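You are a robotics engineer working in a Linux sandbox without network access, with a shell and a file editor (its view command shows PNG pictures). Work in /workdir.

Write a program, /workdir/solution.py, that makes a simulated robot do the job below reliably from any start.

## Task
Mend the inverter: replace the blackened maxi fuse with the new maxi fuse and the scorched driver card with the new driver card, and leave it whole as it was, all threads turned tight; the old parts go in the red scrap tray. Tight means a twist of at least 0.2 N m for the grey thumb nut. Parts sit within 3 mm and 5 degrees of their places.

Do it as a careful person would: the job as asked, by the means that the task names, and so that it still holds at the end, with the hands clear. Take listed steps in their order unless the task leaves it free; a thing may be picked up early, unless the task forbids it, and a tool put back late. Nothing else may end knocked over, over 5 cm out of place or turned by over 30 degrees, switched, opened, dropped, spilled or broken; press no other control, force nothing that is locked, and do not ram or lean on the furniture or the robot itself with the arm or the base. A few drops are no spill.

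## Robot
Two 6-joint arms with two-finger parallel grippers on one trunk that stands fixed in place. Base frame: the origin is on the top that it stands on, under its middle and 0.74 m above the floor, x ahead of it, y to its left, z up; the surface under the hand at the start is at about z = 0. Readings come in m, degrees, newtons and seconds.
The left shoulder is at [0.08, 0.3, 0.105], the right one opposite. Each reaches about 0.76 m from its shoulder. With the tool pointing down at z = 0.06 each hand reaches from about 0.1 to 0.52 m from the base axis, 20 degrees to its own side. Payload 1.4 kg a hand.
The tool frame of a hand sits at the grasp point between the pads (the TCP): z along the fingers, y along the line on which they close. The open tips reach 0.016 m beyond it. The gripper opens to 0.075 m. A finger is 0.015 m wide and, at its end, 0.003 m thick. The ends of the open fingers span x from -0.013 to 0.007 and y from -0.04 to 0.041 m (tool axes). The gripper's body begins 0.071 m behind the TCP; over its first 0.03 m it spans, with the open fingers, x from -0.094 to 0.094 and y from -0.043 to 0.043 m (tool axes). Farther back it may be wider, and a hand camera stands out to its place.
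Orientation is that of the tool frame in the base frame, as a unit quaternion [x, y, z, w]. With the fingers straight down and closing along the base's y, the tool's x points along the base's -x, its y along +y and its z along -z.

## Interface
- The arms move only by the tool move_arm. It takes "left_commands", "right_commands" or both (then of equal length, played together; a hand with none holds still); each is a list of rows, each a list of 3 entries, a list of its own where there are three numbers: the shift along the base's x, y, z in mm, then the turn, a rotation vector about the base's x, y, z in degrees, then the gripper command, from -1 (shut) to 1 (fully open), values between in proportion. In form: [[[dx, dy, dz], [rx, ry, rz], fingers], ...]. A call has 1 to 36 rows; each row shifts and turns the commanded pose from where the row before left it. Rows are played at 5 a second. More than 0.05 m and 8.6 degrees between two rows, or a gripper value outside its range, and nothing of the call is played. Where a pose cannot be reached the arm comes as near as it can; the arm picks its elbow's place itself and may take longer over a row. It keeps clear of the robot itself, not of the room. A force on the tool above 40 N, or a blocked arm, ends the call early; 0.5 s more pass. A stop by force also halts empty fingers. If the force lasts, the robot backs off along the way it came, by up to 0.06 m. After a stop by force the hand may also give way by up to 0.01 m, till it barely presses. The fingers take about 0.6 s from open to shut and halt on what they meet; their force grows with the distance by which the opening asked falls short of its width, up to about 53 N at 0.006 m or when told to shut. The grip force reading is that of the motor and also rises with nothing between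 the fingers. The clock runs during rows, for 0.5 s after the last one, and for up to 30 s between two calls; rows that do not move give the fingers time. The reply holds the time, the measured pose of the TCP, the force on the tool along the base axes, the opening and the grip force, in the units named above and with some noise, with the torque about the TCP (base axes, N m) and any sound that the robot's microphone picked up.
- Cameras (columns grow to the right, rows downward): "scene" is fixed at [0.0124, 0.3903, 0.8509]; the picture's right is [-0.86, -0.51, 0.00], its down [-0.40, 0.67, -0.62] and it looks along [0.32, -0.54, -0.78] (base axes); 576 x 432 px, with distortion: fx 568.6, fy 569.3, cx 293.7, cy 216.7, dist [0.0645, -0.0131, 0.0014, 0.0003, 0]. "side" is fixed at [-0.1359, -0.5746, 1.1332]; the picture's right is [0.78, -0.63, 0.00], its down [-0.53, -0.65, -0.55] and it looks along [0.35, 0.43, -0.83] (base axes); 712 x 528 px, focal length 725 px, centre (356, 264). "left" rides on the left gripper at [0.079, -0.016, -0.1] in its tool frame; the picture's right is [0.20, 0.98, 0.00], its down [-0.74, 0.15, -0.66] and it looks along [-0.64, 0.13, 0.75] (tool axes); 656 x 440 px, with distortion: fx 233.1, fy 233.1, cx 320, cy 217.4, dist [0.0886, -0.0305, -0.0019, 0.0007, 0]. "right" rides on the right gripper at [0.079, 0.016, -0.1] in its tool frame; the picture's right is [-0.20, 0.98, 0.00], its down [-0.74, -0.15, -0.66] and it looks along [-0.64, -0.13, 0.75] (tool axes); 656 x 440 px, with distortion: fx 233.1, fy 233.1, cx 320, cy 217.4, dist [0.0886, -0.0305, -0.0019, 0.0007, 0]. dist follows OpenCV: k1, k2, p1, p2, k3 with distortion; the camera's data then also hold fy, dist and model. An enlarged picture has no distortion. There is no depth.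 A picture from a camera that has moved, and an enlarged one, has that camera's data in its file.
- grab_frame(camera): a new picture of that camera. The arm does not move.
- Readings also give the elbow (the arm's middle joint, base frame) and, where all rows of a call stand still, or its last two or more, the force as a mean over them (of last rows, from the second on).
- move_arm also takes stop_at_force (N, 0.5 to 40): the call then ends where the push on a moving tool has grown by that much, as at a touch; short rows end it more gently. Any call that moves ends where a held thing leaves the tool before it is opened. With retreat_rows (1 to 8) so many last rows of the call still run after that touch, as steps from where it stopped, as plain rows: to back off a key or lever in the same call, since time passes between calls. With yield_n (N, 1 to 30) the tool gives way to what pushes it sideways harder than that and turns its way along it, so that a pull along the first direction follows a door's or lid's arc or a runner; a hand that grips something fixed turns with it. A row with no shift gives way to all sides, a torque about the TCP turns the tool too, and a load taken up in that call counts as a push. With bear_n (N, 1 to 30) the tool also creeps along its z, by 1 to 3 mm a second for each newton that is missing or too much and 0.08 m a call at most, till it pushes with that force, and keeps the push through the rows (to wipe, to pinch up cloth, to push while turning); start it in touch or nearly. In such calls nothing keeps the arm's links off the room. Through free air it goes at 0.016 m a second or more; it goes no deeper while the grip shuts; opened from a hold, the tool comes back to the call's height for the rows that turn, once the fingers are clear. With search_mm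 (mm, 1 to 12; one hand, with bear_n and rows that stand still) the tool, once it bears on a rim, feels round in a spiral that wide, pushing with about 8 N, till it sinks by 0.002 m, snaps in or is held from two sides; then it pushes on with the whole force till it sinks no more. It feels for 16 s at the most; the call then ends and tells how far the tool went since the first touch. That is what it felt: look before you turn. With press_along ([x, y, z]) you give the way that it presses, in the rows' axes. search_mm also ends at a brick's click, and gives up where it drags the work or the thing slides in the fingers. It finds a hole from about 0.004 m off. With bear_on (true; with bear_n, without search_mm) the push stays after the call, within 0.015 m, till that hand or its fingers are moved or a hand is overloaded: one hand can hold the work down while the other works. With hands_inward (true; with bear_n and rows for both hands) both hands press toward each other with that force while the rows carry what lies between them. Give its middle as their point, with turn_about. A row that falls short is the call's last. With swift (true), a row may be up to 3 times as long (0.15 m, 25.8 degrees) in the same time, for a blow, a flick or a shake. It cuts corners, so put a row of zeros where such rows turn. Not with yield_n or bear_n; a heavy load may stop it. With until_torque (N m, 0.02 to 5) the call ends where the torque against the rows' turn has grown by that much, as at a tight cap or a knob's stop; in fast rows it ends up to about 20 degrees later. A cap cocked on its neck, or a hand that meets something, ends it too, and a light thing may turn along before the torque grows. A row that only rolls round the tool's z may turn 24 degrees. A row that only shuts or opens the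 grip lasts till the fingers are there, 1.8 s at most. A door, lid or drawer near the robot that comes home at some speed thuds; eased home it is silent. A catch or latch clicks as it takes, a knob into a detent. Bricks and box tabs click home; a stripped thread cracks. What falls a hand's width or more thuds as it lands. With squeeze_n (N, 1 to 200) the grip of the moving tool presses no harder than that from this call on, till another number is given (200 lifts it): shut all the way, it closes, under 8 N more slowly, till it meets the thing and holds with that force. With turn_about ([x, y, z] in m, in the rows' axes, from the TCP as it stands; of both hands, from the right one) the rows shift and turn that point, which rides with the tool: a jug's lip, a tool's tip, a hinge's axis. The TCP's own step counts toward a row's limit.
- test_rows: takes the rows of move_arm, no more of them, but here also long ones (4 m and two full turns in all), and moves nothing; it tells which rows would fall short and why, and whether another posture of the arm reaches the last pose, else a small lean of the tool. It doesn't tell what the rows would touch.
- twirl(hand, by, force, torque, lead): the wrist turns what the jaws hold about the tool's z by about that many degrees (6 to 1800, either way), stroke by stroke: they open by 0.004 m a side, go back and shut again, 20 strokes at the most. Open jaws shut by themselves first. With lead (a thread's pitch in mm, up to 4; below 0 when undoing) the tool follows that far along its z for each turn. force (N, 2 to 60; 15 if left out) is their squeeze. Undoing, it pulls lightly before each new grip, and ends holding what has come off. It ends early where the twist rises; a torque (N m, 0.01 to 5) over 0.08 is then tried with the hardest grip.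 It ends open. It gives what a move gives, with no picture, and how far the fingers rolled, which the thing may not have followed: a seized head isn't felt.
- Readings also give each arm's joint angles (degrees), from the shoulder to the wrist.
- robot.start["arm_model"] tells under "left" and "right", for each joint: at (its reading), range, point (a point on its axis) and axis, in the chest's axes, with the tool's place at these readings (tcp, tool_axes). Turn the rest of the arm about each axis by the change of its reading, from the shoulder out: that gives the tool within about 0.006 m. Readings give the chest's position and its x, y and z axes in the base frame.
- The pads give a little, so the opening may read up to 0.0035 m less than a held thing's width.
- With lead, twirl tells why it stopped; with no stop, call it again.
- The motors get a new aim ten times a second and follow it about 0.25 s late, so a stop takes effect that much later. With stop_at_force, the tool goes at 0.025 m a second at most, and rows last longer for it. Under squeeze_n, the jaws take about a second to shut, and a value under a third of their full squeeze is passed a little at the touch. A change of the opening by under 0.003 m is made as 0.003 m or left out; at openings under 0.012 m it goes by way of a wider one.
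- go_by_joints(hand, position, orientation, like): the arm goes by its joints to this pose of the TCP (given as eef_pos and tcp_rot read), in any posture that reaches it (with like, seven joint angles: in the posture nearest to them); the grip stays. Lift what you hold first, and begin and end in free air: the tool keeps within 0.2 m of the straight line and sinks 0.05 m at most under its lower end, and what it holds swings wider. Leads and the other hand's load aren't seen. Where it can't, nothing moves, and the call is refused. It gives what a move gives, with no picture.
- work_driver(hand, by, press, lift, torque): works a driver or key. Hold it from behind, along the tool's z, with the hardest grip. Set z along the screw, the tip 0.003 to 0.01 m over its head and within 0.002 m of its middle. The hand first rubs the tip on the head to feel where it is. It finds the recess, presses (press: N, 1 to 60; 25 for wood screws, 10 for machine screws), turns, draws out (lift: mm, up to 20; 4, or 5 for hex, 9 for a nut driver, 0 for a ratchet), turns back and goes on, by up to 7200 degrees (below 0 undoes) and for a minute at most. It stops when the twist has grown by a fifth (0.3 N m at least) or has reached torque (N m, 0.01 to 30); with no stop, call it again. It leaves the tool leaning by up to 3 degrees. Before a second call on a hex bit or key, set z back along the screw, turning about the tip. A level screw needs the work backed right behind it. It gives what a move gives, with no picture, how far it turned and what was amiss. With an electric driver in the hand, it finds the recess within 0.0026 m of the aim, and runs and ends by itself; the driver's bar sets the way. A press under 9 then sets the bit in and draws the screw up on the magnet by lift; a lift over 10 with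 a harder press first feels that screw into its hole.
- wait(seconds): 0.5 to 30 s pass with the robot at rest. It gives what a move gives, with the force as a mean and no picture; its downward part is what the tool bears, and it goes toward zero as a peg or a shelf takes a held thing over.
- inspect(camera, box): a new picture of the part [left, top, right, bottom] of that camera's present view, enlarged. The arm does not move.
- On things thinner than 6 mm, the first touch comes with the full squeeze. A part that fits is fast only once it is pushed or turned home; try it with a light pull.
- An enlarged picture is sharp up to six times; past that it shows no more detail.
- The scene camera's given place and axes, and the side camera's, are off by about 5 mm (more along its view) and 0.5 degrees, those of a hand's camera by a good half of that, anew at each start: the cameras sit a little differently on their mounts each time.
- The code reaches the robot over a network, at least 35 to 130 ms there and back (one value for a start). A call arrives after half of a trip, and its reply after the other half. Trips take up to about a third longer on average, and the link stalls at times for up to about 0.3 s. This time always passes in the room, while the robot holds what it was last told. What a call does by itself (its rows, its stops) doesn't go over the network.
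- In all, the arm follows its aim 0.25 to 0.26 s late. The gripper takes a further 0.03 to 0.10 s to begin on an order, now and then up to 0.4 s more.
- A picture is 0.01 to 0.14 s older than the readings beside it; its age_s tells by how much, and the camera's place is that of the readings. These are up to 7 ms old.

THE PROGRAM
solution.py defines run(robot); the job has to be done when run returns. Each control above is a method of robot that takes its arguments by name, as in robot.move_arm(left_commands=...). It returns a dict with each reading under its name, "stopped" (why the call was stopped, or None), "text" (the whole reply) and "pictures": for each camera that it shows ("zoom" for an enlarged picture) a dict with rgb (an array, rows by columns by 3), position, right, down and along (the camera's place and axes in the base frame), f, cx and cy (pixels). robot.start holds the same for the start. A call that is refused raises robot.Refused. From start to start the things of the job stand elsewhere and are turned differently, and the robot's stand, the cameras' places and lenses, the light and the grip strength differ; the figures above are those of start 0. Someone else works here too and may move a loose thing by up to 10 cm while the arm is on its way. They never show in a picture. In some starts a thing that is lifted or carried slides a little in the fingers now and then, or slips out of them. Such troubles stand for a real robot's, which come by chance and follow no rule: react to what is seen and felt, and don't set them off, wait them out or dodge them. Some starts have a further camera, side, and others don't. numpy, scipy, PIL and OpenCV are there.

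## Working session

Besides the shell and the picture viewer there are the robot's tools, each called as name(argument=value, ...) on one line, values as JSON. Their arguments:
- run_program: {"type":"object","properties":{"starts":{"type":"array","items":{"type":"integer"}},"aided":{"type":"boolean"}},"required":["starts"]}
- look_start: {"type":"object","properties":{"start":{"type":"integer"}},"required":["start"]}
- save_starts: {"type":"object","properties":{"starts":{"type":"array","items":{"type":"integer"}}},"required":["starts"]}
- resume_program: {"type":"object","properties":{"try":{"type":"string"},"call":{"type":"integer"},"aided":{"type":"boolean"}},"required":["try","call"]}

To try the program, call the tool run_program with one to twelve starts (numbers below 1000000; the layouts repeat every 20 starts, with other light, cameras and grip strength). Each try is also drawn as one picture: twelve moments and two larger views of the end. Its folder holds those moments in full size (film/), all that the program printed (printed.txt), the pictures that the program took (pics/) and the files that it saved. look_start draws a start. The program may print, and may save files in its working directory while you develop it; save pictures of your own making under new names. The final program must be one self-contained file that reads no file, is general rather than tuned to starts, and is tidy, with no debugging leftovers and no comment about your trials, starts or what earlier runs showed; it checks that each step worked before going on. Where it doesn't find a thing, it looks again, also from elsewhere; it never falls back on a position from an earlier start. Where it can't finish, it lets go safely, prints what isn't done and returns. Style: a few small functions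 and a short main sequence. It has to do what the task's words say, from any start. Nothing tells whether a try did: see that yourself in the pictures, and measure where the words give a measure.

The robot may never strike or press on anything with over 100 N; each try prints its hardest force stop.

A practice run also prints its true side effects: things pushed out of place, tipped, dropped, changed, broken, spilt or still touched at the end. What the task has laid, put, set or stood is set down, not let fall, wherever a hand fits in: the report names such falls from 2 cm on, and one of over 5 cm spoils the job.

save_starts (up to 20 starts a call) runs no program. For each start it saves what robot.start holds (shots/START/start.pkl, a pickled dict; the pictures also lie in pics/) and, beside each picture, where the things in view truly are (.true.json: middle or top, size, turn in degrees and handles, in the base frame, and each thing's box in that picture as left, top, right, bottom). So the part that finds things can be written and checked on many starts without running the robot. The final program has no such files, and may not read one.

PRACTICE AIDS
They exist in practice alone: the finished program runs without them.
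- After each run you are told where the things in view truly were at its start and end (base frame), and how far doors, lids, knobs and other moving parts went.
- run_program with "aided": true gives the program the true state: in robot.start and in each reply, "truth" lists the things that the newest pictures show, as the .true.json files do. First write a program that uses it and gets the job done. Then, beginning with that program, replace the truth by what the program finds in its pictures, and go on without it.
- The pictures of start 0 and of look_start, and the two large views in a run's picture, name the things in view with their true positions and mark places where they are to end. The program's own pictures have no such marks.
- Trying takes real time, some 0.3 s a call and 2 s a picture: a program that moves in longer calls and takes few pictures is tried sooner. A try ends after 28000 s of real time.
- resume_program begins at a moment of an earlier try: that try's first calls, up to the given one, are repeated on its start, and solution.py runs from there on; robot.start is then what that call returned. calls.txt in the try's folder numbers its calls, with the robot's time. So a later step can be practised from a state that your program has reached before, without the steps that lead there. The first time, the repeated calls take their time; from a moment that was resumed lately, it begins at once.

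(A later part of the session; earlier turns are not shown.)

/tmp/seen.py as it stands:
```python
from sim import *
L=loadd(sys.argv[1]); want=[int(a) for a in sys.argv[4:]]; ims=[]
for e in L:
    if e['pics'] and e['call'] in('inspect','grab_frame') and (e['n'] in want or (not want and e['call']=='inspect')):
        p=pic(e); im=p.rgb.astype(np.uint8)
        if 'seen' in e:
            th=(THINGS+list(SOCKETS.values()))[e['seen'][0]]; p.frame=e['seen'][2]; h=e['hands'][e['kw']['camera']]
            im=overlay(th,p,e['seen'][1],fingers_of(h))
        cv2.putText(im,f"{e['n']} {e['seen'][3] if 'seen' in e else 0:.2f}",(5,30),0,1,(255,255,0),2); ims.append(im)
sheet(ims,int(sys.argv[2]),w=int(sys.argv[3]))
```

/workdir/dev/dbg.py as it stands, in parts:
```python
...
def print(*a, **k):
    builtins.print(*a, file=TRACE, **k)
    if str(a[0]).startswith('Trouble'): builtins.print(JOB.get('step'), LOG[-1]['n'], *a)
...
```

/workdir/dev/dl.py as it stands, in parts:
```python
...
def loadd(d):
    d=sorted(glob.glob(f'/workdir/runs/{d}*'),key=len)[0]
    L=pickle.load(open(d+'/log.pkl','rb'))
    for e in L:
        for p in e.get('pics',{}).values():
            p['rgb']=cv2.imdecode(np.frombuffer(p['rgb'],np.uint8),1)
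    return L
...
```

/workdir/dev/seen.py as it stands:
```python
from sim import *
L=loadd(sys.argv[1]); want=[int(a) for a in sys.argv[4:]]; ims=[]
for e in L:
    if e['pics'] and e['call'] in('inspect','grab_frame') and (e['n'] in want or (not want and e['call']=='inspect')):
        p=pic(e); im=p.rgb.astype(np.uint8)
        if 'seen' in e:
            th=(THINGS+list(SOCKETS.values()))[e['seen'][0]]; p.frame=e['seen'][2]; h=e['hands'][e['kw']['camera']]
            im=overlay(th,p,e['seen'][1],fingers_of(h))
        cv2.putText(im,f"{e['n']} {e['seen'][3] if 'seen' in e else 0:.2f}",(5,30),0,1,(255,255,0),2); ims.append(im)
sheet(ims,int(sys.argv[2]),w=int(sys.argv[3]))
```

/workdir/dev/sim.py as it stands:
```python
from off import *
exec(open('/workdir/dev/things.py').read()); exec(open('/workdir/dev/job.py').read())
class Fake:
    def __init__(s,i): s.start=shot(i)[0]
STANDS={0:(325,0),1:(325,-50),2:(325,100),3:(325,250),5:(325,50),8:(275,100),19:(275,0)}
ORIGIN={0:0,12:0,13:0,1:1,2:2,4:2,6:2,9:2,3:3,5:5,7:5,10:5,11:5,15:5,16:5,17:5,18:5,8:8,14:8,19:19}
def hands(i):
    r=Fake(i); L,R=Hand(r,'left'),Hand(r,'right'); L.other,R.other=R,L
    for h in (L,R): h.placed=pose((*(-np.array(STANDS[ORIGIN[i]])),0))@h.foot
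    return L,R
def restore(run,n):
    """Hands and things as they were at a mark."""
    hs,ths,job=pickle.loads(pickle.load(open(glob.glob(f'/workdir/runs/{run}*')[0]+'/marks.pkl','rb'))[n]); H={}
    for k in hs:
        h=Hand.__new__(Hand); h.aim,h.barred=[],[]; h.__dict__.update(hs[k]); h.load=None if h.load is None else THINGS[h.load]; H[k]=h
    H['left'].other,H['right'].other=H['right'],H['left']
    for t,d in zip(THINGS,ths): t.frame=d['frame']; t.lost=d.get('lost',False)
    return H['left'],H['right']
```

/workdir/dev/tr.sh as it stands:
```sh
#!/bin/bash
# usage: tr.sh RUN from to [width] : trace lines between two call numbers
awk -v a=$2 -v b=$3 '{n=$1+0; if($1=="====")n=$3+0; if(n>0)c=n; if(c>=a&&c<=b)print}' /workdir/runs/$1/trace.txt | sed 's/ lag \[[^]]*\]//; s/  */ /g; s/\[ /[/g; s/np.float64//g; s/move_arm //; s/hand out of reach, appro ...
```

View /tmp/m.png

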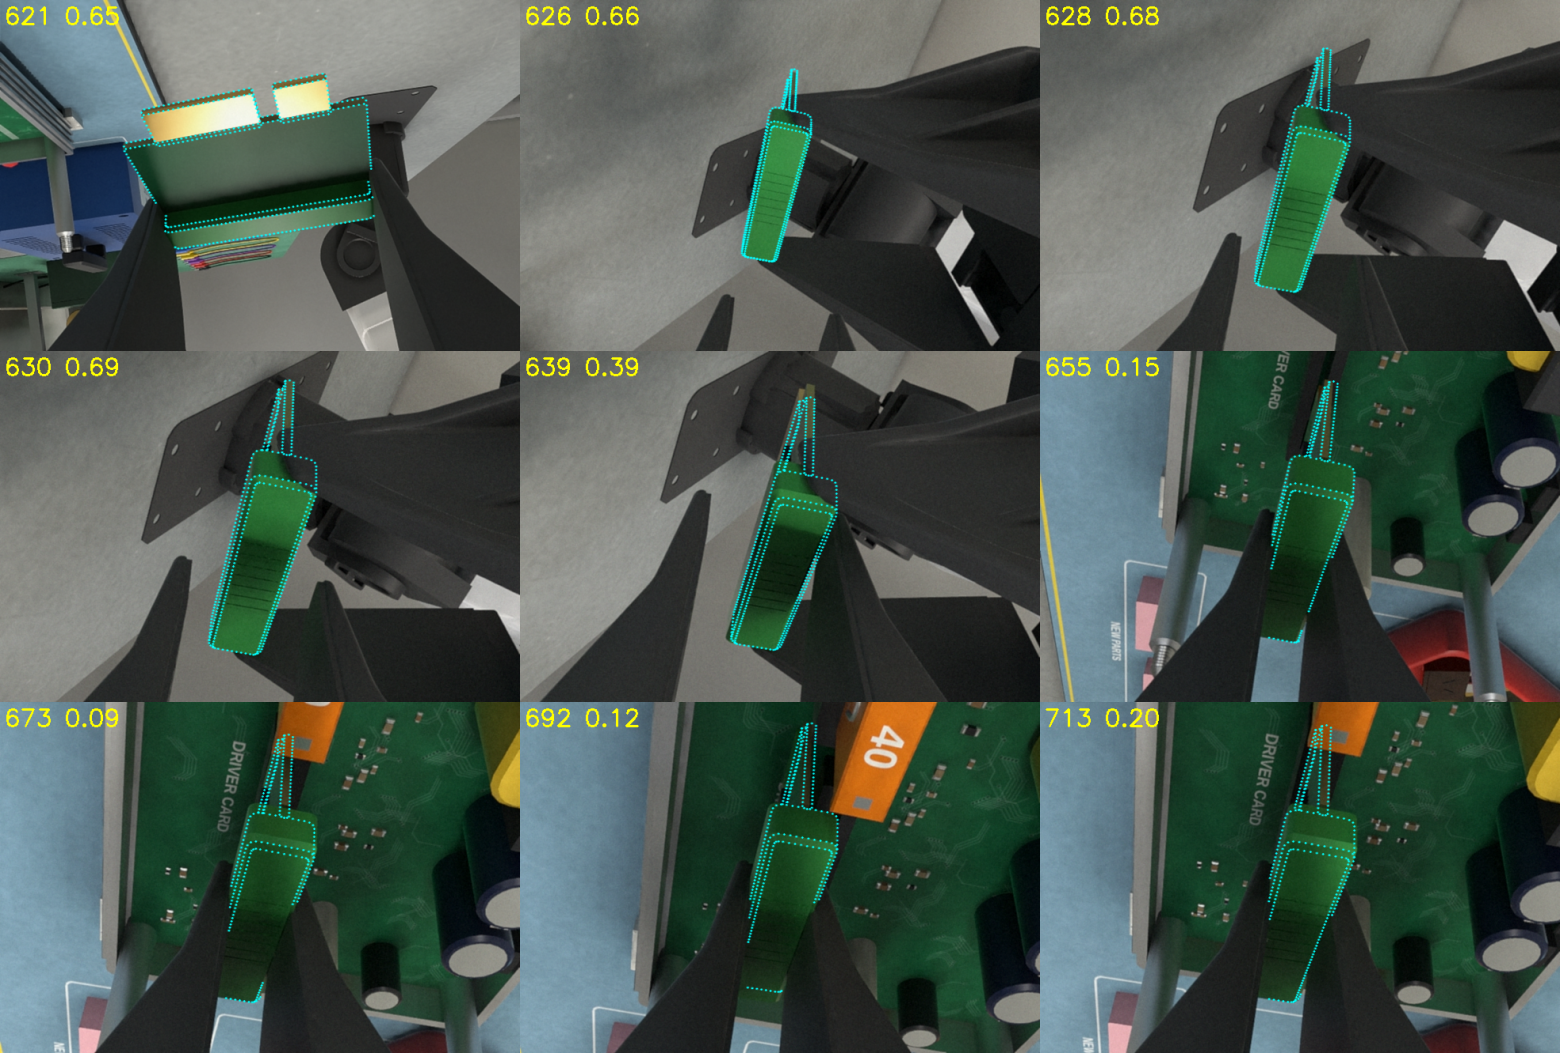

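```bash
cd /workdir && export PYTHONPATH=$PYTHONPATH:/workdir/dev && dev/tr.sh 030_start54 985 1050 200 | grep -v "^[0-9]* fix" | head -40; echo; dev/tr.sh 030_start45 375 450 200 | grep -v "^[0-9]* fix" | head -50; python3 dev/seen.py 030_start54 3 420 $(grep "seen nut" runs/030_start54/trace.txt | awk '$1>990 && $1<1040 {printf "%s ",$1}'); cp /tmp/m.png /tmp/a.png;  python3 dev/seen.py 030_start45 3 420 $(grep "seen guard" runs/030_start45/trace.txt | awk '$1<450 {printf "%s ",$1}')
```

```text
985 settle True l p[50.2 84.6 99. ] e[-0.8 0.7 -1.2][-0.4 -0.1 -0.4] F [-2.9 2.1 -3.7] w 44.1 0.0
986 jaws 20 l p[50.4 84.6 99.2] F [-1.2 2.6 -0.4] w 24.8 49.3
987 twist 0.32 l p[50.5 85. 99.2] F [-5.3 3.7 -1. ] w 24.8 49.2
988 twist 0.43 l p[51.6 84.8 99.1] F [-2.7 2. 0.1] w 24.8 50.4
989 twist 0.49 l p[51.5 84.7 99.3] F [3.2 -1. -1.6] w 24.8 49.9
990 twist 0.45 l p[50.9 84.7 99. ] F [5.9 -2.2 3.2] w 24.8 48.8
991 twist 0.51 l p[50.6 85.2 99. ] F [-3.7 3.4 0.3] w 24.8 49.5
992 twist 0.52 l p[51.1 85. 99. ] F [-4.7 2.8 0.1] w 24.8 48.4
993 twist 0.53 l p[51.4 85. 98.9] F [-2.5 2.8 -0.7] w 24.8 48.7
994 twist 0.60 l p[51.2 84.9 99.5] F [2.9 -1. -0.3] w 24.8 49.0
995 twist 0.58 l p[51.1 85.1 99.3] F [5.6 -2.7 3.4] w 24.8 49.3
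996 twist 0.67 l p[51.3 85.3 99.2] F [-3.1 2.4 0.1] w 24.8 49.7
998 jaws 44 l p[51.1 85.4 99. ] F [2.3 -1.7 0.5] w 43.7 0.1
999 glide l p[54.4 83.9 135.5] e[3.3 -1.6 -2.5][-0.5 -1. -0. ] F [-2.3 1.2 -3.2] w 43.7 0.0
==== mark 999 step 16 screw a nut on t=1559
chose gap 6.0 cost 0.5 44 yaw -59 pitch 15 [114.4 -107.2 27.7] (25.8,)
1001 travel l p[113.3 -104.3 57.3] e[-1.1 2.8 -0.4][0.1 0.1 -0.1] F [1. -1.6 3.3] w 43.7 0.0
1003 seen nut 0.00 [115.4 -108.9 25. 0. 0. -43.6] change [0. 0. 0.] [0. 0. 0.]
1005 travel l p[-26.5 287.2 149.5] e[-2. 2.2 -0.5][-0.2 -0.1 -0.2] F [4.2 0.9 3.2] w 43.7 0.2
chose gap 20.0 cost 4.9 75 yaw -218 pitch 0 [115.4 -108.9 90. ] 
1007 travel r p[115. -108.9 90.4] e[-0.4 0.1 0.4][0.1 0.2 -0.1] F [0.7 1.6 2.3] w 74.9 0.1
1009 seen nut 0.78 [65. -130.2 25. -0.3 -0.2 -78.2] change [-50.4 -21.3 5. ] [-0.3 -0.2 -78.2]
chose gap 20.0 cost 4.8 75 yaw -36 pitch 0 [65. -130.3 90. ] 
1012 travel r p[63.7 -130.4 84.3] e[-1.3 -0.1 -5.7][-0.4 0.9 -0.3] F [6.3 4.7 1.6] w 74.9 0.1
1014 seen nut 0.95 [64.9 -130.3 25. -1.2 -0.8 -79.3] change [-0.1 -0.2 5. ] [-1.2 -0.8 -79.3]
1016 travel r p[-10.3 -438.8 149.8] e[-1.3 1.2 -0.2][-0.2 0. -0.3] F [3.5 1.3 3. ] w 74.9 0.0
chose gap 5.9 cost 4.0 44 yaw -80 pitch 15 [64.6 -128.3 27.7] (25.8,)
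1018 travel l p[62.8 -126. 58.2] e[-1.8 2.3 0.4][0. 0.2 -0. ] F [0.2 -1.7 2.8] w 43.7 0.0
1020 seen nut 0.00 [64.9 -130.3 25. -1.2 -0.8 -79.3] change [0. 0. 0.] [0. 0. 0.]
1022 travel l p[-28.5 285.1 148.5] e[-4. 0.1 -1.5][-0.5 0.9 -0.2] F [4.3 0.5 2.5] w 43.7 0.0
chose gap 20.0 cost 4.8 75 yaw -36 pitch 0 [64.9 -130.4 90. ] 
1024 travel r p[63. -131.4 88.7] e[-1.9 -1. -1.3][-0.4 0.3 -0.1] F [-1.8 -0.4 1.9] w 74.9 0.1
1026 seen nut 0.95 [65.2 -130.3 25. -0.9 -1.5 -91.3] change [0.3 0. 5. ] [-0.9 -1.5 -91.3]
1028 travel r p[-10.7 -442.5 149.2] e[-1.7 -2.5 -0.8][-0.3 0.3 -0. ] F [3.1 1.1 2.7] w 74.9 0.2
chose gap 5.9 cost 4.0 44 yaw -80 pitch 15 [64.8 -128.2 27.7] (25.8,)
1030 travel l p[64. -126. 58.5] e[-0.9 2.3 0.8][0. 0. -0.1] F [-0.1 -1.1 2.4] w 43.7 0.0
1032 seen nut 0.00 [65.2 -130.3 25. -0.9 -1.5 -91.3] change [0. 0. 0.] [0. 0. 0.]
Trouble: the nut does not stay in its place.
1035 glide l p[67.7 -128. 139.3] e[2.4 -2.2 1.3][-0.9 -0.8 -0.1] F [-5.5 5.6 -3.9] w 43.7 0.1
1036 travel l p[-23.1 284.3 152.8] e[1.5 -0.7 2.8][-0.1 -0.1 -0.2] F [4.5 -0.3 2.4] w 43.7 0.0

376 travel l p[-12. 244.4 99.5] e[-0.4 -0.2 0.3][-0.1 0.7 -0.2] F [0. 1.7 0.1] w 15.6 54.1
378 seen cover 0.82 [-14.2 242.6 98.4 -0.7 0.9 0.1] change [-0.1 -0.2 0. ] [-0.2 0.1 -0. ]
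380 settle True l p[-10. 244.5 98.1] e[1.6 -0.2 -1.1][-0.9 1.4 0.8] F [-1.6 -0.9 -5.9] w 15.6 54.1
381 glide l p[-12.8 244. 84.3] e[-1.2 -0.7 4.1][0.1 0.6 -0.4] F [3.5 1.2 -0.1] w 15.6 53.9
382 jaws 34 l p[-12.8 244. 84.3] F [0.4 -0.4 -0.1] w 33.7 0.1
383 glide l p[-12.9 244.1 139.5] e[-0.1 0.1 1.5][0. -0.4 -0.4] F [-3.4 -0.8 -4.3] w 33.7 0.1
==== mark 383 step 7 take the guard off t=595
chose gap 6.0 cost 0.2 33.5 yaw -90 pitch 10 [0. 0. 82.5] (13.5,)
385 travel l p[1. -0.8 115.5] e[1. -0.8 3. ][0.3 0.1 -0.5] F [3.3 -5.8 2.8] w 33.7 0.1
387 seen guard 0.13 [-0.8 4.2 77. 0.9 0.6 0.6] change [-0.8 4.3 2. ] [0.9 0.6 0.6]
chose gap 20.0 cost 7.5 75 yaw -5 pitch 7 [0. 0. 185.1] 
389 travel l p[0.6 1.6 189.6] e[0.6 1.6 4.6][0. -0.1 -0.6] F [-7.3 3.7 -5.9] w 74.8 0.0
391 seen guard 0.02 [-8.6 0.6 28. 2.2 1.5 -87.1] change [-8.5 0.8 -41. ] [2.2 1.5 -87.1]
391 seen guard 0.18 [-0.8 0.4 75.8 0.1 -0.5 -0.4] change [-0.7 0.4 0.8] [0.1 -0.5 -0.4]
394 travel l p[-60.2 285.7 154.5] e[0.5 0.7 4.5][0.2 -0.1 -0.3] F [3.9 -1.5 2.7] w 74.8 0.1
chose gap 20.0 cost 5.6 75 yaw -1 pitch 3 [30. 0. 138.] 
397 travel l p[28.2 -2.7 140.7] e[-1.8 -2.7 2.7][-0.2 0.4 -0.5] F [-6.7 4.6 -3.8] w 74.8 0.0
chose gap 20.0 cost 5.6 75 yaw 2 pitch 0 [-100. 0. 138.] 
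400 travel l p[-97.2 -0.3 140.4] e[2.8 -0.3 2.4][0. 0.3 -0.3] F [4.2 -3.4 2.6] w 74.8 0.1
403 travel l p[-60.9 284.9 155. ] e[-0.1 -0.1 5. ][0.4 0.1 -0.2] F [4.2 0.3 3.5] w 74.8 0.0
chose gap 20.0 cost 5.6 75 yaw -3 pitch 0 [30. -120. 138.] 
404 travel r p[23.4 -117.1 136.5] e[-6.6 2.9 -1.5][0.1 0.8 0.7] F [-6.4 -5.3 -4.5] w 74.8 0.0
407 travel r p[-85.1 -440.1 151.8] e[-2.4 -0.1 1.8][-0. 0. 0.1] F [3.4 -1.7 3.1] w 74.8 0.1
chose gap 20.0 cost 13.4 75 yaw -0 pitch 0 [13.5 23.2 136.1] 
409 travel l p[14. 24.1 139.9] e[0.5 0.9 3.8][-0.2 0.2 -0.2] F [-4.4 1.9 -0.5] w 74.8 0.0
411 seen guard 0.02 [-11.4 3.8 28. -1. -0.7 -79.4] change [-25. -19.5 8. ] [-1. -0.7 -79.4]
411 seen guard 0.20 [-0.5 0.5 75.1 -0. -0.3 -0.2] change [-0.5 0.5 0.1] [-0. -0.3 -0.2]
chose gap 20.0 cost 5.7 75 yaw -5 pitch 0 [30. 120. 138.] 
412 travel l p[32.5 121. 141. ] e[2.5 1. 3. ][0.2 0.2 0.1] F [3.1 -1.7 1.6] w 74.8 0.1
chose gap 20.0 cost 7.1 75 yaw -132 pitch -2 [150. 0. 138.] 
415 travel l p[149.7 0.3 143.4] e[-0.3 0.3 5.4][0.1 -0.1 -0.2] F [-8.4 6.6 -4.9] w 74.8 0.1
418 travel l p[-59.2 286. 156.1] e[1.5 1. 6.1][0.6 0.1 -0.6] F [3.9 0.4 3.1] w 74.8 0.1
chose gap 20.0 cost 5.7 75 yaw -6 pitch 0 [-100. -120. 138.] 
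419 travel r p[-104.7 -120.2 136.9] e[-4.7 -0.2 -1.1][-0.1 0.5 0.3] F [-3.8 -3.8 -3.4] w 74.8 0.0
422 travel r p[-83.9 -439.7 151.6] e[-1.1 0.3 1.6][-0.1 0.2 0.3] F [4.7 -1.4 2.8] w 74.8 0.0
chose gap 20.0 cost 13.6 75 yaw 4 pitch 0 [29.6 45.7 136.1] 
424 travel l p[30.9 45.5 141.3] e[1.3 -0.2 5.3][-0.2 -0.1 -0.2] F [1.5 -1.5 1.9] w 74.8 0.1
426 seen guard 0.03 [-16.8 -0.9 28. -0. -0.1 -74.7] change [-46.4 -46.6 8. ] [-0. -0.1 -74.7]
chose gap 20.0 cost 5.5 75 yaw 0 pitch 0 [-100. 120. 138.] 
427 travel l p[-97.6 120.1 142.3] e[2.4 0.1 4.3][-0.1 -0.1 -0.2] F [3.9 -0.3 2.6] w 74.8 0.1
430 travel l p[-58.9 286.3 153.5] e[1.8 1.3 3.5][0.4 0.3 0.1] F [4.5 -0.8 4.4] w 74.8 0.0
chose gap 20.0 cost 7.2 75 yaw -232 pitch -1 [150. -120. 138.] 
431 travel r p[146.4 -116.2 137.8] e[-3.6 3.8 -0.2][-0.1 0.1 0.4] F [-8.4 -5.7 -5.1] w 74.8 0.1
434 travel r p[-87. -438.7 151.2] e[-4.2 1.3 1.2][0. -0.2 -0.1] F [2.9 -1.2 3.5] w 74.8 0.0
chose gap 20.0 cost 13.5 75 yaw 2 pitch 0 [-19.1 63.4 136.1] 
436 travel l p[-19.5 63.5 137.9] e[-0.4 0.1 1.8][-0.1 0.4 -0.5] F [0.1 0.5 1. ] w 74.8 0.1
438 seen guard 0.02 [-15. -11. 28. -0.1 0.6 12.1] change [4.1 -74.4 8. ] [-0.1 0.6 12.1]
chose gap 20.0 cost 7.6 75 yaw -118 pitch -1 [150. 120. 138.] 
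439 travel l p[151.5 120. 141.4] e[1.5 0. 3.4][0.2 -0.1 0.2] F [-6.5 2.3 -4.1] w 74.8 0.1
chose gap 20.0 cost 6.3 75 yaw -23 pitch 0 [-230. 0. 138.] 
```

View /tmp/a.png

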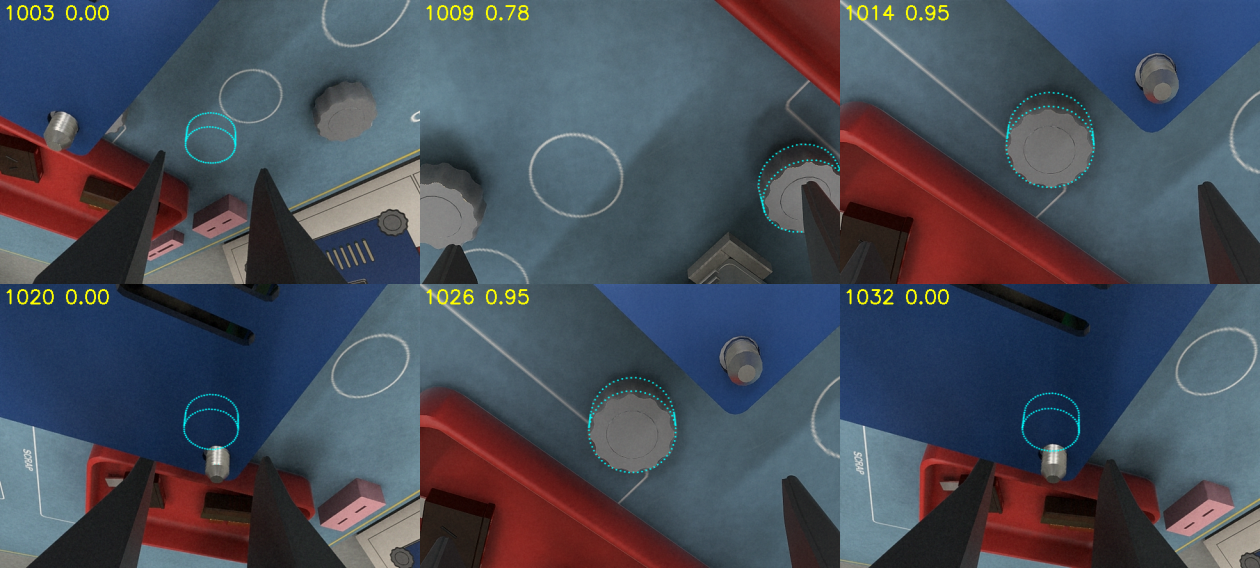

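View /tmp/m.png

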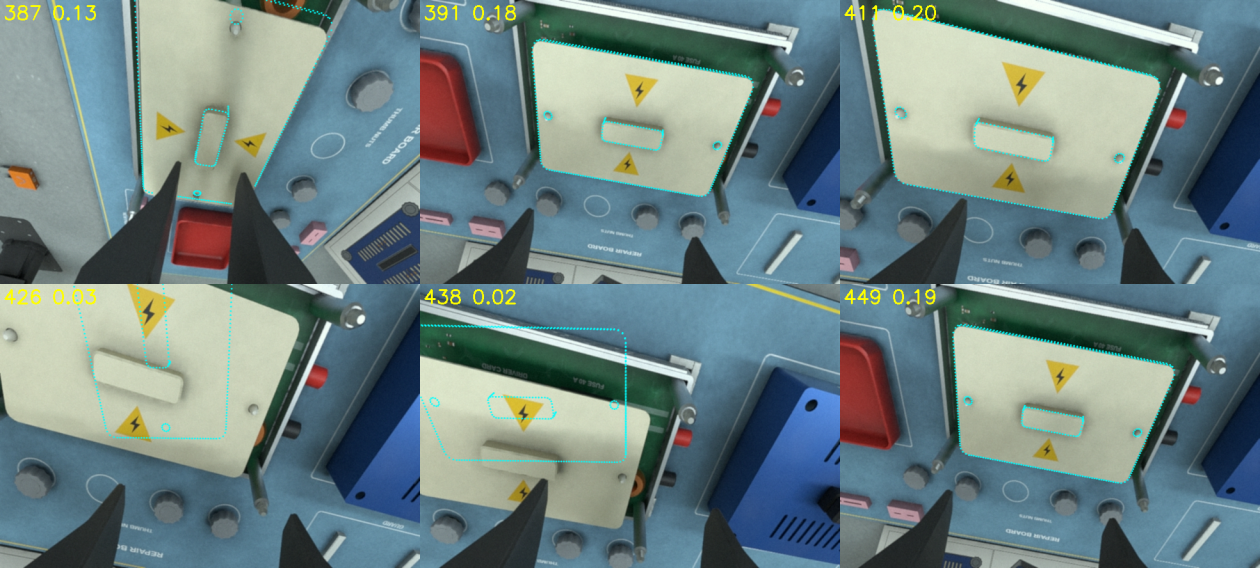

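```bash
cd /workdir && export PYTHONPATH=$PYTHONPATH:/workdir/dev && dev/tr.sh 030_start44 478 512 200 | grep -v "^[0-9]* fix" | head -30; echo; dev/tr.sh 030_start46 424 434 330 | grep -v "^[0-9]* fix" | head -20; echo; dev/tr.sh 030_start53 495 510 330 | grep -v "^[0-9]* fix" | head -20; echo; grep -h '!!' runs/030*/trace.txt | grep -v "heard" | cut -c1-250 | sed 's/^[0-9]* //' | sed 's/[0-9]\+/N/g' | sort | uniq -c | sort -rn | head; cat dev/replay.py dev/sim.py
```

```text
479 travel l p[-153.1 -67.8 147.7] e[-1.3 0.7 -1.4][0.5 0.2 -0.2] F [2.6 1.6 2.5] w 20.0 0.0
480 glide l p[-153.1 -68. 148. ] e[-1.3 0.6 -1.2][0.4 0.5 -0.1] F [0.3 -1.9 2.5] w 20.0 0.0
481 seen new fuse 0.87 [-150.4 -125. 117.4 -42. -50.5 -71.4] change [-1.2 0.5 -1.5] [1. -1.3 1.5]
482 glide l p[-150.6 -97.3 131.4] e[-0.5 0.7 -0.7][0.4 0.4 -0. ] F [1.8 1.8 3.7] w 20.0 0.1
483 seen new fuse 0.88 [-150.7 -125. 116.9 -42.4 -50.7 -71.2] change [-0.3 0.1 -0.4] [-0.4 0.1 -0. ]
484 glide l p[-149.4 -105.1 125.8] e[-0.7 1.4 -0.8][0.3 0.4 0.1] F [2. 2.2 3.6] w 20.0 0.1
485 seen new fuse 0.73 [-150.9 -124.7 116.6 -42.8 -50.9 -71.2] change [-0.3 0.3 -0.2] [-0.4 0. -0.1]
487 settle True l p[-149.2 -105.8 125.7] e[-0.2 0.3 -0.5][1. 0.1 0.4] F [0.2 -1.1 -2.4] w 20.0 0.1
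488 glide l p[-147.2 -114.6 110.3] e[-0.8 5.4 -8.3][1.9 1. 0.5] F [0. 5.6 4.6] w 19.7 0.0
489 seen new fuse 0.46 [-147.2 -128.6 109. -43.7 -52. -70.6] change [3.8 -4.1 -7.3] [-1.4 -0.1 0.2]
496 settle False l p[-142.9 -119.6 103. ] e[-0.3 4.3 -7.9][1.8 0.7 0.5] F [-3. 4.9 -3.2] w 19.7 0.1
497 jaws 0 l p[-142.8 -123.6 110.6] F [-2.7 4.4 -2.5] w 0.0 41.6
Trouble: the fingers have missed the new fuse.
498 REFUSED go_by_joints it found no way there; nothing moved
499 glide r p[-145. -166.3 112.4] e[-0.1 -13. -25.6][-4.4 2. -2.7] F [0.8 -3.9 -6.6] w 27.8 54.1
501 jaws 14 l p[-145.1 -127.1 120.2] F [-1. 3.3 1. ] w 13.9 0.1
502 glide l p[-143.7 -124.3 133.9] e[1.5 2.9 -4.1][1.3 0.2 0.3] F [-3.2 2.9 -4.6] w 14.2 0.7
503 glide r p[-147.5 -167.6 132.2] e[-2.5 -1.3 -10.2][-0.1 0.9 0.4] F [-0.1 1.1 -4. ] w 27.8 54.0
==== mark 503 hand_over t=790
506 travel r p[-144.7 -153.3 114.5] e[0.1 -0.8 -5.5][0.1 0.2 0.3] F [-0.1 -2. 2.9] w 27.8 54.7
507 seen new fuse 0.82 [-149.2 -125.2 116.4 -41.4 -47.9 -72. ] change [-0.1 0.3 0.4] [1.1 0.1 0.4]
chose gap 8.0 cost 0.0 19.96 yaw -169 pitch 7 [-144.6 -120.7 118.6] (12,)
510 travel l p[-152.5 -73.5 151.6] e[0.5 -3.4 1.9][-0. -0.2 -0.6] F [2.8 1.1 3.4] w 20.0 0.1
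511 glide l p[-153. -71.9 155.9] e[-0. -1.9 6.2][-0.9 -0.6 -0.4] F [3.8 -0.3 2.6] w 20.0 0.1
512 seen new fuse 0.88 [-151.9 -125.5 113.8 -40.4 -50.1 -71. ] change [-2.3 -0.3 -2.4] [-0.8 -1.4 1.6]

426 settle False l p[118.4 -170. 59.7] e[2.4 -2.8 15.5][-2. -2. -0.] F [-1.9 4. -0.3] w 24.9 31.2
427 glide l p[114.4 -166.3 28. ] e[-1.6 0.9 2.7][0.3 0.3 -0.1] F [5.7 -4.8 8.5] w 24.9 31.7
428 jaws 43 l p[114.8 -166.6 29.6] F [-1.6 0.9 0.1] w 42.8 0.2
429 !! left OOR: row 1 (row 1: the arm can't take that pose from this posture; short by 0.019 m and 1.0 degrees)
Trouble: the left arm was stopped on its way.
433 glide l p[108.7 -161.5 131.9] e[-5.8 4.8 -6.1][2.6 2.8 -0.1] F [5.1 -4.1 2.4] w 42.8 0.2
==== mark 433 step 6 take the cover off t=658
chose gap 6.0 cost 0.2 36 yaw -90 pitch 10 [0. 0. 104.] (16,)

495 glide r p[-183.8 -154.9 47.8] e[0.7 1.1 -0.2][0.2 0. 0.1] F [-1. 0.3 -3.6] w 27.8 57.3
chose gap 7.0 cost -4.3 45.8 yaw -165 pitch -11 [-177. -139.7 20.9] 
498 travel r p[-178.6 -140. 32.5] e[-1.6 -0.3 -1.4][-0.5 0.3 0.2] F [0.2 -0.4 2.8] w 27.8 57.7
500 seen new fuse 0.79 [-158.9 -134.7 19. -120.7 -16.3 -119.3] change [-0.2 -0.5 0.2] [-0.6 0.2 -0.2]
501 settle True r p[-177. -140.4 32.5] e[-0.2 -1.1 -1.1][-1. 0.5 -0.7] F [-0.4 -3.5 -2.6] w 27.8 58.2
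502 !! right OOR: row 4 (row 4: the arm would meet the robot's body; short by 0.004 m and 0.0 degrees)
Trouble: the right arm was stopped on its way.
506 glide r p[-177.3 -138.1 136.5] e[0.9 3.8 -1.5][0.5 0.1 -0. ] F [0.9 -2.4 -3.3] w 27.8 58.0
507 glide r p[-176.4 -138.5 164.4] e[0.9 -0.4 -2.1][-0.6 0. -0.1] F [0. -3.2 -4. ] w 27.8 58.5
chose gap 7.0 cost -4.3 45.8 yaw -75 pitch -12 [-164.5 -145.9 20.6] 
509 travel r p[-165.9 -145.8 33.4] e[-1.4 0. -0.2][-0.2 0.3 0. ] F [1.7 -1.3 3.2] w 27.8 58.3

      6 !! move_arm right hand out of reach, approached as far as the arm can: row N (row N: the arm can't take that pose from this posture; short by N.N m and N.N degrees)
      3 !! move_arm stopped in row N (right hand): the held thing left the tool; the commanded pose is now the measured one
      2 !! move_arm left hand out of reach, approached as far as the arm can: row N (row N: the arm can't take that pose from this posture; short by N.N m and N.N degrees)
      1 !! move_arm stopped in row N (right hand): the arm was blocked; the commanded pose is now the measured one
      1 !! move_arm stopped in row N (left hand): the force on the tool passed its limit at N N (the readings are from after the stop); the commanded pose is now the measured one
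      1 !! move_arm right hand out of reach, approached as far as the arm can: row N (row N: the arm would meet the robot's body; short by N.N m and N.N degrees)
from sim import *
import bisect,time
# usage: replay.py name RUN... : redo the logged sightings of a thing with the present code
np.set_printoptions(precision=1,suppress=True,linewidth=200); ims=[]; ALL=THINGS+list(SOCKETS.values())
for run in sys.argv[2:]:
    L=loadd(run); g=gains_of(L) if 'gains' not in L[5]['hands']['left'] else None; M=pickle.load(open(glob.glob(f'/workdir/runs/{run}*')[0]+'/marks.pkl','rb')); ks=sorted(M); o=pickle.loads(M[ks[-1]])[2]['origin']
    for e in L:
        if e.get('truth'): tr=e['truth']
        if 'seen' not in e or sys.argv[1] not in ALL[e['seen'][0]].name: continue
        hs=restore(run,ks[bisect.bisect(ks,e['n'])-1]); th=ALL[e['seen'][0]]; p=pic(e,g); p.frame=e['seen'][2]; h=e['hands'][e['kw']['camera']]; f=e['seen'][4]; t0=time.time()
        if np.ndim(f)==2: th.frame=f; fr,sc=th.track(p,f,[5,5,5,3,3,3],fingers_of(h)+screens(th,p.frame[:3,3]),8)
        else: fr,sc=th.lying(p,f)
        c=[1000*np.array(t.get('centre',t.get('top')))-o for t in tr if th.name.split()[-1] in t['name']]; m=apply(fr,th.middle); d=min([m-x for x in c] or [np.ones(3)*99],key=norm)
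        print(run[-2:],e['n'],'track' if np.ndim(f)==2 else 'lying','old %.2f new %.2f'%(e['seen'][3],sc),'err',d,'moved',m-apply(e['seen'][1],th.middle),'%.1fs'%(time.time()-t0))
        im=overlay(th,p,fr,fingers_of(h)); cv2.putText(im,f"{run[-2:]} {e['n']} {sc:.2f}",(5,30),0,1,(255,255,0),2); ims.append(im)
pickle.dump(ims,open('/tmp/ims.pkl','wb'))
from off import *
exec(open('/workdir/dev/things.py').read()); exec(open('/workdir/dev/job.py').read())
class Fake:
    def __init__(s,i): s.start=shot(i)[0]
STANDS={0:(325,0),1:(325,-50),2:(325,100),3:(325,250),5:(325,50),8:(275,100),19:(275,0)}
ORIGIN={0:0,12:0,13:0,1:1,2:2,4:2,6:2,9:2,3:3,5:5,7:5,10:5,11:5,15:5,16:5,17:5,18:5,8:8,14:8,19:19}
def hands(i):
    r=Fake(i); L,R=Hand(r,'left'),Hand(r,'right'); L.other,R.other=R,L
    for h in (L,R): h.placed=pose((*(-np.array(STANDS[ORIGIN[i]])),0))@h.foot
    return L,R
def restore(run,n):
    """Hands and things as they were at a mark."""
    hs,ths,job=pickle.loads(pickle.load(open(glob.glob(f'/workdir/runs/{run}*')[0]+'/marks.pkl','rb'))[n]); H={}
    for k in hs:
        h=Hand.__new__(Hand); h.aim,h.barred=[],[]; h.__dict__.update(hs[k]); h.load=None if h.load is None else THINGS[h.load]; H[k]=h
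    H['left'].other,H['right'].other=H['right'],H['left']
    for t,d in zip(THINGS,ths): t.frame=d['frame']; t.lost=d.get('lost',False)
    return H['left'],H['right']
```

```bash
cd /workdir && export PYTHONPATH=$PYTHONPATH:/workdir/dev && grep '!!' runs/030*/trace.txt | grep "left the tool\|blocked" | cut -c1-150; grep -h 'heard' runs/030*/trace.txt | sed 's/^[0-9]* //' | sort | uniq -c; dev/tr.sh 030_start41 1445 1460 200; python3 dev/seen.py 030_start44 3 420 483 485 489; cp /tmp/m.png /tmp/a.png; python3 - <<'E'
from sim import *
L=loadd('030_start44')
ims=[]
for e in L:
    if e['n'] in (488,496,497) and e['pics']:
        for c in e['pics']:
            ims.append(cv2.imdecode(np.frombuffer(e['pics'][c]['rgb'],np.uint8),1))
print(len(ims))
E
```

```text
runs/030_start41/trace.txt:1453 !! move_arm stopped in row 10 (right hand): the held thing left the tool; the commanded pose is now the measured one
runs/030_start47/trace.txt:1514 !! move_arm stopped in row 13 (right hand): the held thing left the tool; the commanded pose is now the measured one
runs/030_start47/trace.txt:1533 !! move_arm stopped in row 10 (right hand): the held thing left the tool; the commanded pose is now the measured one
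runs/030_start54/trace.txt:595 !! move_arm stopped in row 5 (right hand): the arm was blocked; the commanded pose is now the measured one
     22 !! move_arm heard: pop
     21 !! move_arm heard: snap
1445 twist 0.49 r p[-50.7 -88.2 99.7] F [3.1 3. 1.5] w 25.0 34.4
1446 twist 0.24 r p[-50.7 -87.8 99.6] F [4.8 2.7 1.6] w 25.0 34.4
1447 twist 0.24 r p[-50.6 -87.7 99.6] F [2.4 2.7 3.1] w 25.0 34.7
1448 twist 0.27 r p[-50.6 -87.7 100. ] F [3.6 3.7 2.6] w 25.0 34.3
1449 twist 0.24 r p[-50.6 -87.9 100. ] F [3.8 4. 3.3] w 25.0 34.2
1451 jaws 44 r p[-50.7 -88. 99.7] F [1.6 0.8 0.5] w 43.9 0.1
1452 jaws 23 r p[-50.7 -87.9 99.7] F [0.5 1.1 1.9] w 25.2 13.9
1453 !! stopped in row 10 (right hand): the held thing left the tool; the commanded pose is now the measured one
Trouble: the right arm was stopped on its way.
1457 glide r p[-29.3 -96.1 134.6] e[1.3 0.9 -3.4][0.1 -0.1 0.2] F [-1.3 0.4 -2.7] w 22.7 0.0
==== mark 1457 tighten t=2116
1458 travel r p[-53.3 -87.3 139.9] e[-0.6 -0.1 -0.2][0. 0.1 -0.5] F [3.3 1.2 2.5] w 43.7 0.1
1459 fix r 263 [0.4 2.5 -0.8 -0.2 0.3 -0.3]
0
```

View /tmp/a.png

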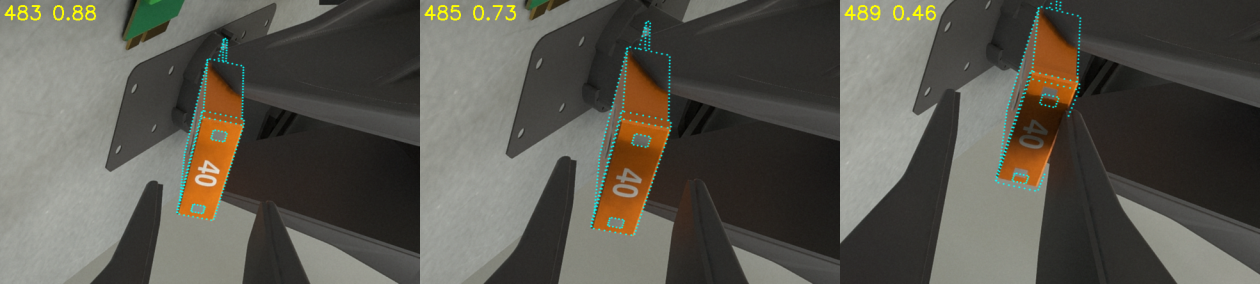

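```bash
cd /workdir && export PYTHONPATH=$PYTHONPATH:/workdir/dev && dev/tr.sh 030_start54 586 602 200; for r in runs/030*; do echo -n "$r: "; awk '/mark.*plug/{printf " | "} / at \[/{printf "a"} /snap/{printf "S"} /mark.*put the/{printf " g:"} / on \[/{printf "o"} /mark.*start_thread/{printf " t"} /push \[-0. -0. -4.\]/{printf "."}' $r/trace.txt | cut -c1-90; echo; done;  for r in runs/030*; do echo -n "$(grep -c 'settle False' $r/trace.txt)/$(grep -c 'settle' $r/trace.txt) "; done
```

```text
586 settle True r p[-20.7 -29.1 92.8] e[0.8 0. -0.3][-0.1 0.4 -0.2] F [-0.7 -2.6 -3. ] w 26.9 0.1
587 glide r p[-21.8 -29.8 59.9] e[-0.3 -0.7 -1.2][-0.4 -0.1 0.3] F [1.7 0.6 2.9] w 26.9 0.1
592 settle True r p[-21. -29.4 60.2] e[0.5 -0.3 -0.9][-0.3 -0.6 0.4] F [-1.5 -1.6 -1.5] w 26.9 0.1
593 jaws 0 r p[-22.1 -29.7 59.8] F [-2.2 0.1 -0.3] w 11.2 50.4
594 push [0 -17 -20] l p[-53. 88.5 77.2] F [-0.6 16. 20.9] w 9.8 50.7
595 !! stopped in row 5 (right hand): the arm was blocked; the commanded pose is now the measured one
596 push [-0. -4.2 19. ] r p[-23. -29.5 62.2] F [0. -1.4 0. ] w 11.2 51.1
597 !! heard: pop
597 push [-0. -5.1 23. ] r p[1.9 13.2 168.9] F [-1.6 0.4 0. ] w 11.2 51.3
599 jaws 26 l p[-53.2 89.6 78.9] F [0.3 1.6 2. ] w 25.5 0.0
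600 glide l p[-56.1 113.4 111. ] e[-2.4 0.6 -0.4][0.2 0.1 -0.2] F [-3.8 -3.3 -3.8] w 25.5 0.0
602 travel l p[-25.8 283. 151. ] e[-1.3 -2. 1. ][0.1 -0.2 -0.5] F [-4. -3.2 -4.2] w 25.5 0.0
==== mark 602 discard t=948
chose gap 20.0 cost 5.7 75 yaw -6 pitch 0 [81.2 -201.7 138. ] 
runs/030_start40:  | aS | aaaaaaaS g:o g:o t. t. t. t.

runs/030_start41:  | aaaS | aaaaaaS g:o g:o t. t. t. t.

runs/030_start44:  | aaS | aaS g:o g:o t. t. t. t..

runs/030_start45: 
runs/030_start46:  | aS | aS g:o g:o t. t. t. t.

runs/030_start47:  | aaS | aaS g:o g:o t. t. t. t.

runs/030_start51:  | aS | aaaS g:oo g:o t. t. t. t.

runs/030_start52:  | aS | aS g:oo g:o t. t. t. t.

runs/030_start53:  | aS | aS g:o g:o t. t. t. t.

runs/030_start54:  | aaS | aS g:o g:o t. t.

runs/030_start55:  | aaaS | aaaaaS g:o g:o t. t. t. t.

runs/030_start56:  | aS | aaaaaaaaaa | aaaaaaaaaa | aaaaaaaaaa | aaaaaaaaaa | aaaaaaaaaa | aaaaaaaaaa

11/139 33/157 15/134 0/50 13/132 27/154 14/134 9/127 12/130 13/103 14/137 49/133 
```

```bash
cd /workdir; for r in 40 55; do dev/tr.sh 030_start$r 600 800 200 | grep " at \[\| in \[\|snap\|socket" | sed 's/ l p\[.*F/ F/; s/ w [0-9.]* [0-9.]*$//' | awk '/ at /{n=0} {n++; if(n<3 || /snap/ || /socket/)print}' | head -26; echo; done
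```

```text
649 seen socket 0.75 [-22.3 -24. 29.3 0. -0.2 0.6] change [-0.7 -0. 0.3] [0. -0.2 0.6]
653 at [-0.5 2.1 9.2 -0. -0.1 -0.1] [[-22.0, -22.0, 49.0, -90.0, 0]] F [2. -2.9 3.9]
654 in [-1.9 1.8 8.9 0.1 -0.2 0.5] [[-22.0, -22.0, 49.0, -90.0, 0]] F [4.3 -3.2 8.7]
659 seen socket 0.78 [-22.1 -25.3 29.1 -0. -0.4 0.7] change [-0.6 -1.3 0.1] [-0. -0.4 0.7]
667 at [-0.3 0.3 12.4 -0.3 -0.5 0.1] [[-22.0, -24.0, 53.0, -90.0, 1]] F [-0.4 -1.8 1.7]
668 in [-2.2 0.4 7.6 0.3 -0.4 0.7] [[-24.0, -23.0, 49.0, -90.0, 0]] F [-1.5 1.5 4.7]
673 seen socket 0.81 [-22.1 -25.1 29.1 0. -0.5 0.7] change [-0.6 -1.1 0.1] [0. -0.5 0.7]
681 at [-0.1 1.7 8.2 -0. 0.1 -0. ] [[-22.0, -23.0, 48.0, -90.0, 0]] F [5. -6.4 1.9]
682 in [-1.5 1.2 7.4 0.1 -0.3 0.5] [[-22.0, -23.0, 48.0, -90.0, 0]] F [1.6 -2.5 7.3]
687 seen socket 0.68 [-22.5 -25.5 29.2 0. -0.5 0.6] change [-0.9 -1.5 0.2] [0. -0.5 0.6]
695 at [0.6 0. 8.3 -0. -0.4 0.2] [[-21.0, -25.0, 48.0, -90.0, 1]] F [1.1 -0.4 2.7]
696 in [-1.6 -1.5 7.5 0.1 -0.7 0.6] [[-22.0, -25.0, 48.0, -90.0, 1]] F [1. 0.8 8.9]
701 seen socket 0.81 [-22.2 -25.1 29.1 0. -0.5 0.6] change [-0.6 -1.1 0.1] [0. -0.5 0.6]
703 at [3.4 -1.1 10.5 -0.4 -0.5 0.3] [[-18.0, -27.0, 50.0, -90.0, 1]] F [4.7 -3.9 0.7]
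704 in [0.8 -1.5 8.8 -0.1 -0.7 0.8] [[-19.0, -26.0, 49.0, -90.0, 1]] F [1.4 0.7 7.2]
709 seen socket 0.62 [-21.8 -24.1 29.3 0.1 -0.3 0.8] change [-0.3 -0.1 0.3] [0.1 -0.3 0.8]
717 at [-1.1 2.4 9.2 -0.2 -0.3 -0.1] [[-23.0, -21.0, 50.0, -90.0, 1]] F [0.7 -1.6 2.2]
718 in [-2.7 3.6 7.8 0.2 -0.4 0.5] [[-24.0, -20.0, 49.0, -90.0, 0]] F [-0.3 -0.2 8.3]
723 seen socket 0.64 [-22.3 -25.5 29.1 0.1 -0.5 0.5] change [-0.8 -1.5 0.1] [0.1 -0.5 0.5]
728 at [-0.3 1.2 9.6 -0. -0.1 0.3] [[-22.0, -24.0, 50.0, -90.0, 1]] F [0. -0.4 3. ]
729 in [-1.6 -0. 6.2 0.5 -0.4 0.6] [[-22.0, -24.0, 47.0, -90.0, 1]] F [0.7 -0.9 6.7]
731 !! heard: snap

672 seen socket 0.74 [-21.7 -23.9 29.2 0.1 -0.2 0.4] change [-0.1 0.2 0.2] [0.1 -0.2 0.4]
680 at [0.5 0.6 10.7 -0.2 -0.1 0.1] [[-22.0, -24.0, 50.0, -89.0, 1]] F [4.3 -4.6 1.4]
681 in [-0.4 1.1 8.5 0.1 0.1 0.5] [[-22.0, -24.0, 48.0, -89.0, 0]] F [1.1 0.5 4.2]
686 seen socket 0.80 [-21.4 -24.7 29.2 0. -0.1 0.3] change [0.1 -0.7 0.2] [0. -0.1 0.3]
694 at [-1.3 1.7 10.9 -0. 0.1 0.3] [[-23.0, -25.0, 48.0, -90.0, 1]] F [4.4 -4.7 3.8]
695 in [-1.9 1.4 9.8 0.1 0. 0.5] [[-23.0, -25.0, 48.0, -90.0, 1]] F [-1.1 2.4 6.9]
700 seen socket 0.85 [-21.2 -24. 29.2 0. -0. 0.3] change [0.3 0. 0.2] [0. -0. 0.3]
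708 at [-0.2 2.8 10.8 -0. 0.1 0. ] [[-22.0, -24.0, 48.0, -90.0, 0]] F [4.3 -4.8 3.7]
709 in [-0.6 3.1 8.9 0.1 0.2 0.3] [[-22.0, -24.0, 47.0, -90.0, 1]] F [1.1 -0.6 6.3]
714 seen socket 0.85 [-21.2 -24. 29.1 0. -0.1 0.2] change [0.3 0. 0.1] [0. -0.1 0.2]
722 at [1.8 0.4 12.1 -0.3 -0. 0.4] [[-19.0, -27.0, 49.0, -90.0, 1]] F [-0.2 -0.4 5.6]
723 in [1.5 0.5 11.7 -0.3 0. 0.4] [[-19.0, -27.0, 49.0, -90.0, 1]] F [-1.7 0. 8. ]
728 seen socket 0.74 [-21.2 -24.9 29.1 0.1 -0.3 0.3] change [0.3 -0.9 0.1] [0.1 -0.3 0.3]
736 at [-0.1 1.9 8.3 0.1 0. 0. ] [[-22.0, -23.0, 49.0, -90.0, 1]] F [0.9 0.1 2.2]
737 in [-0.6 0.6 5.6 0.1 -0.1 0.2] [[-22.0, -23.0, 47.0, -90.0, 1]] F [0.5 1.1 8.1]
739 !! heard: snap
```

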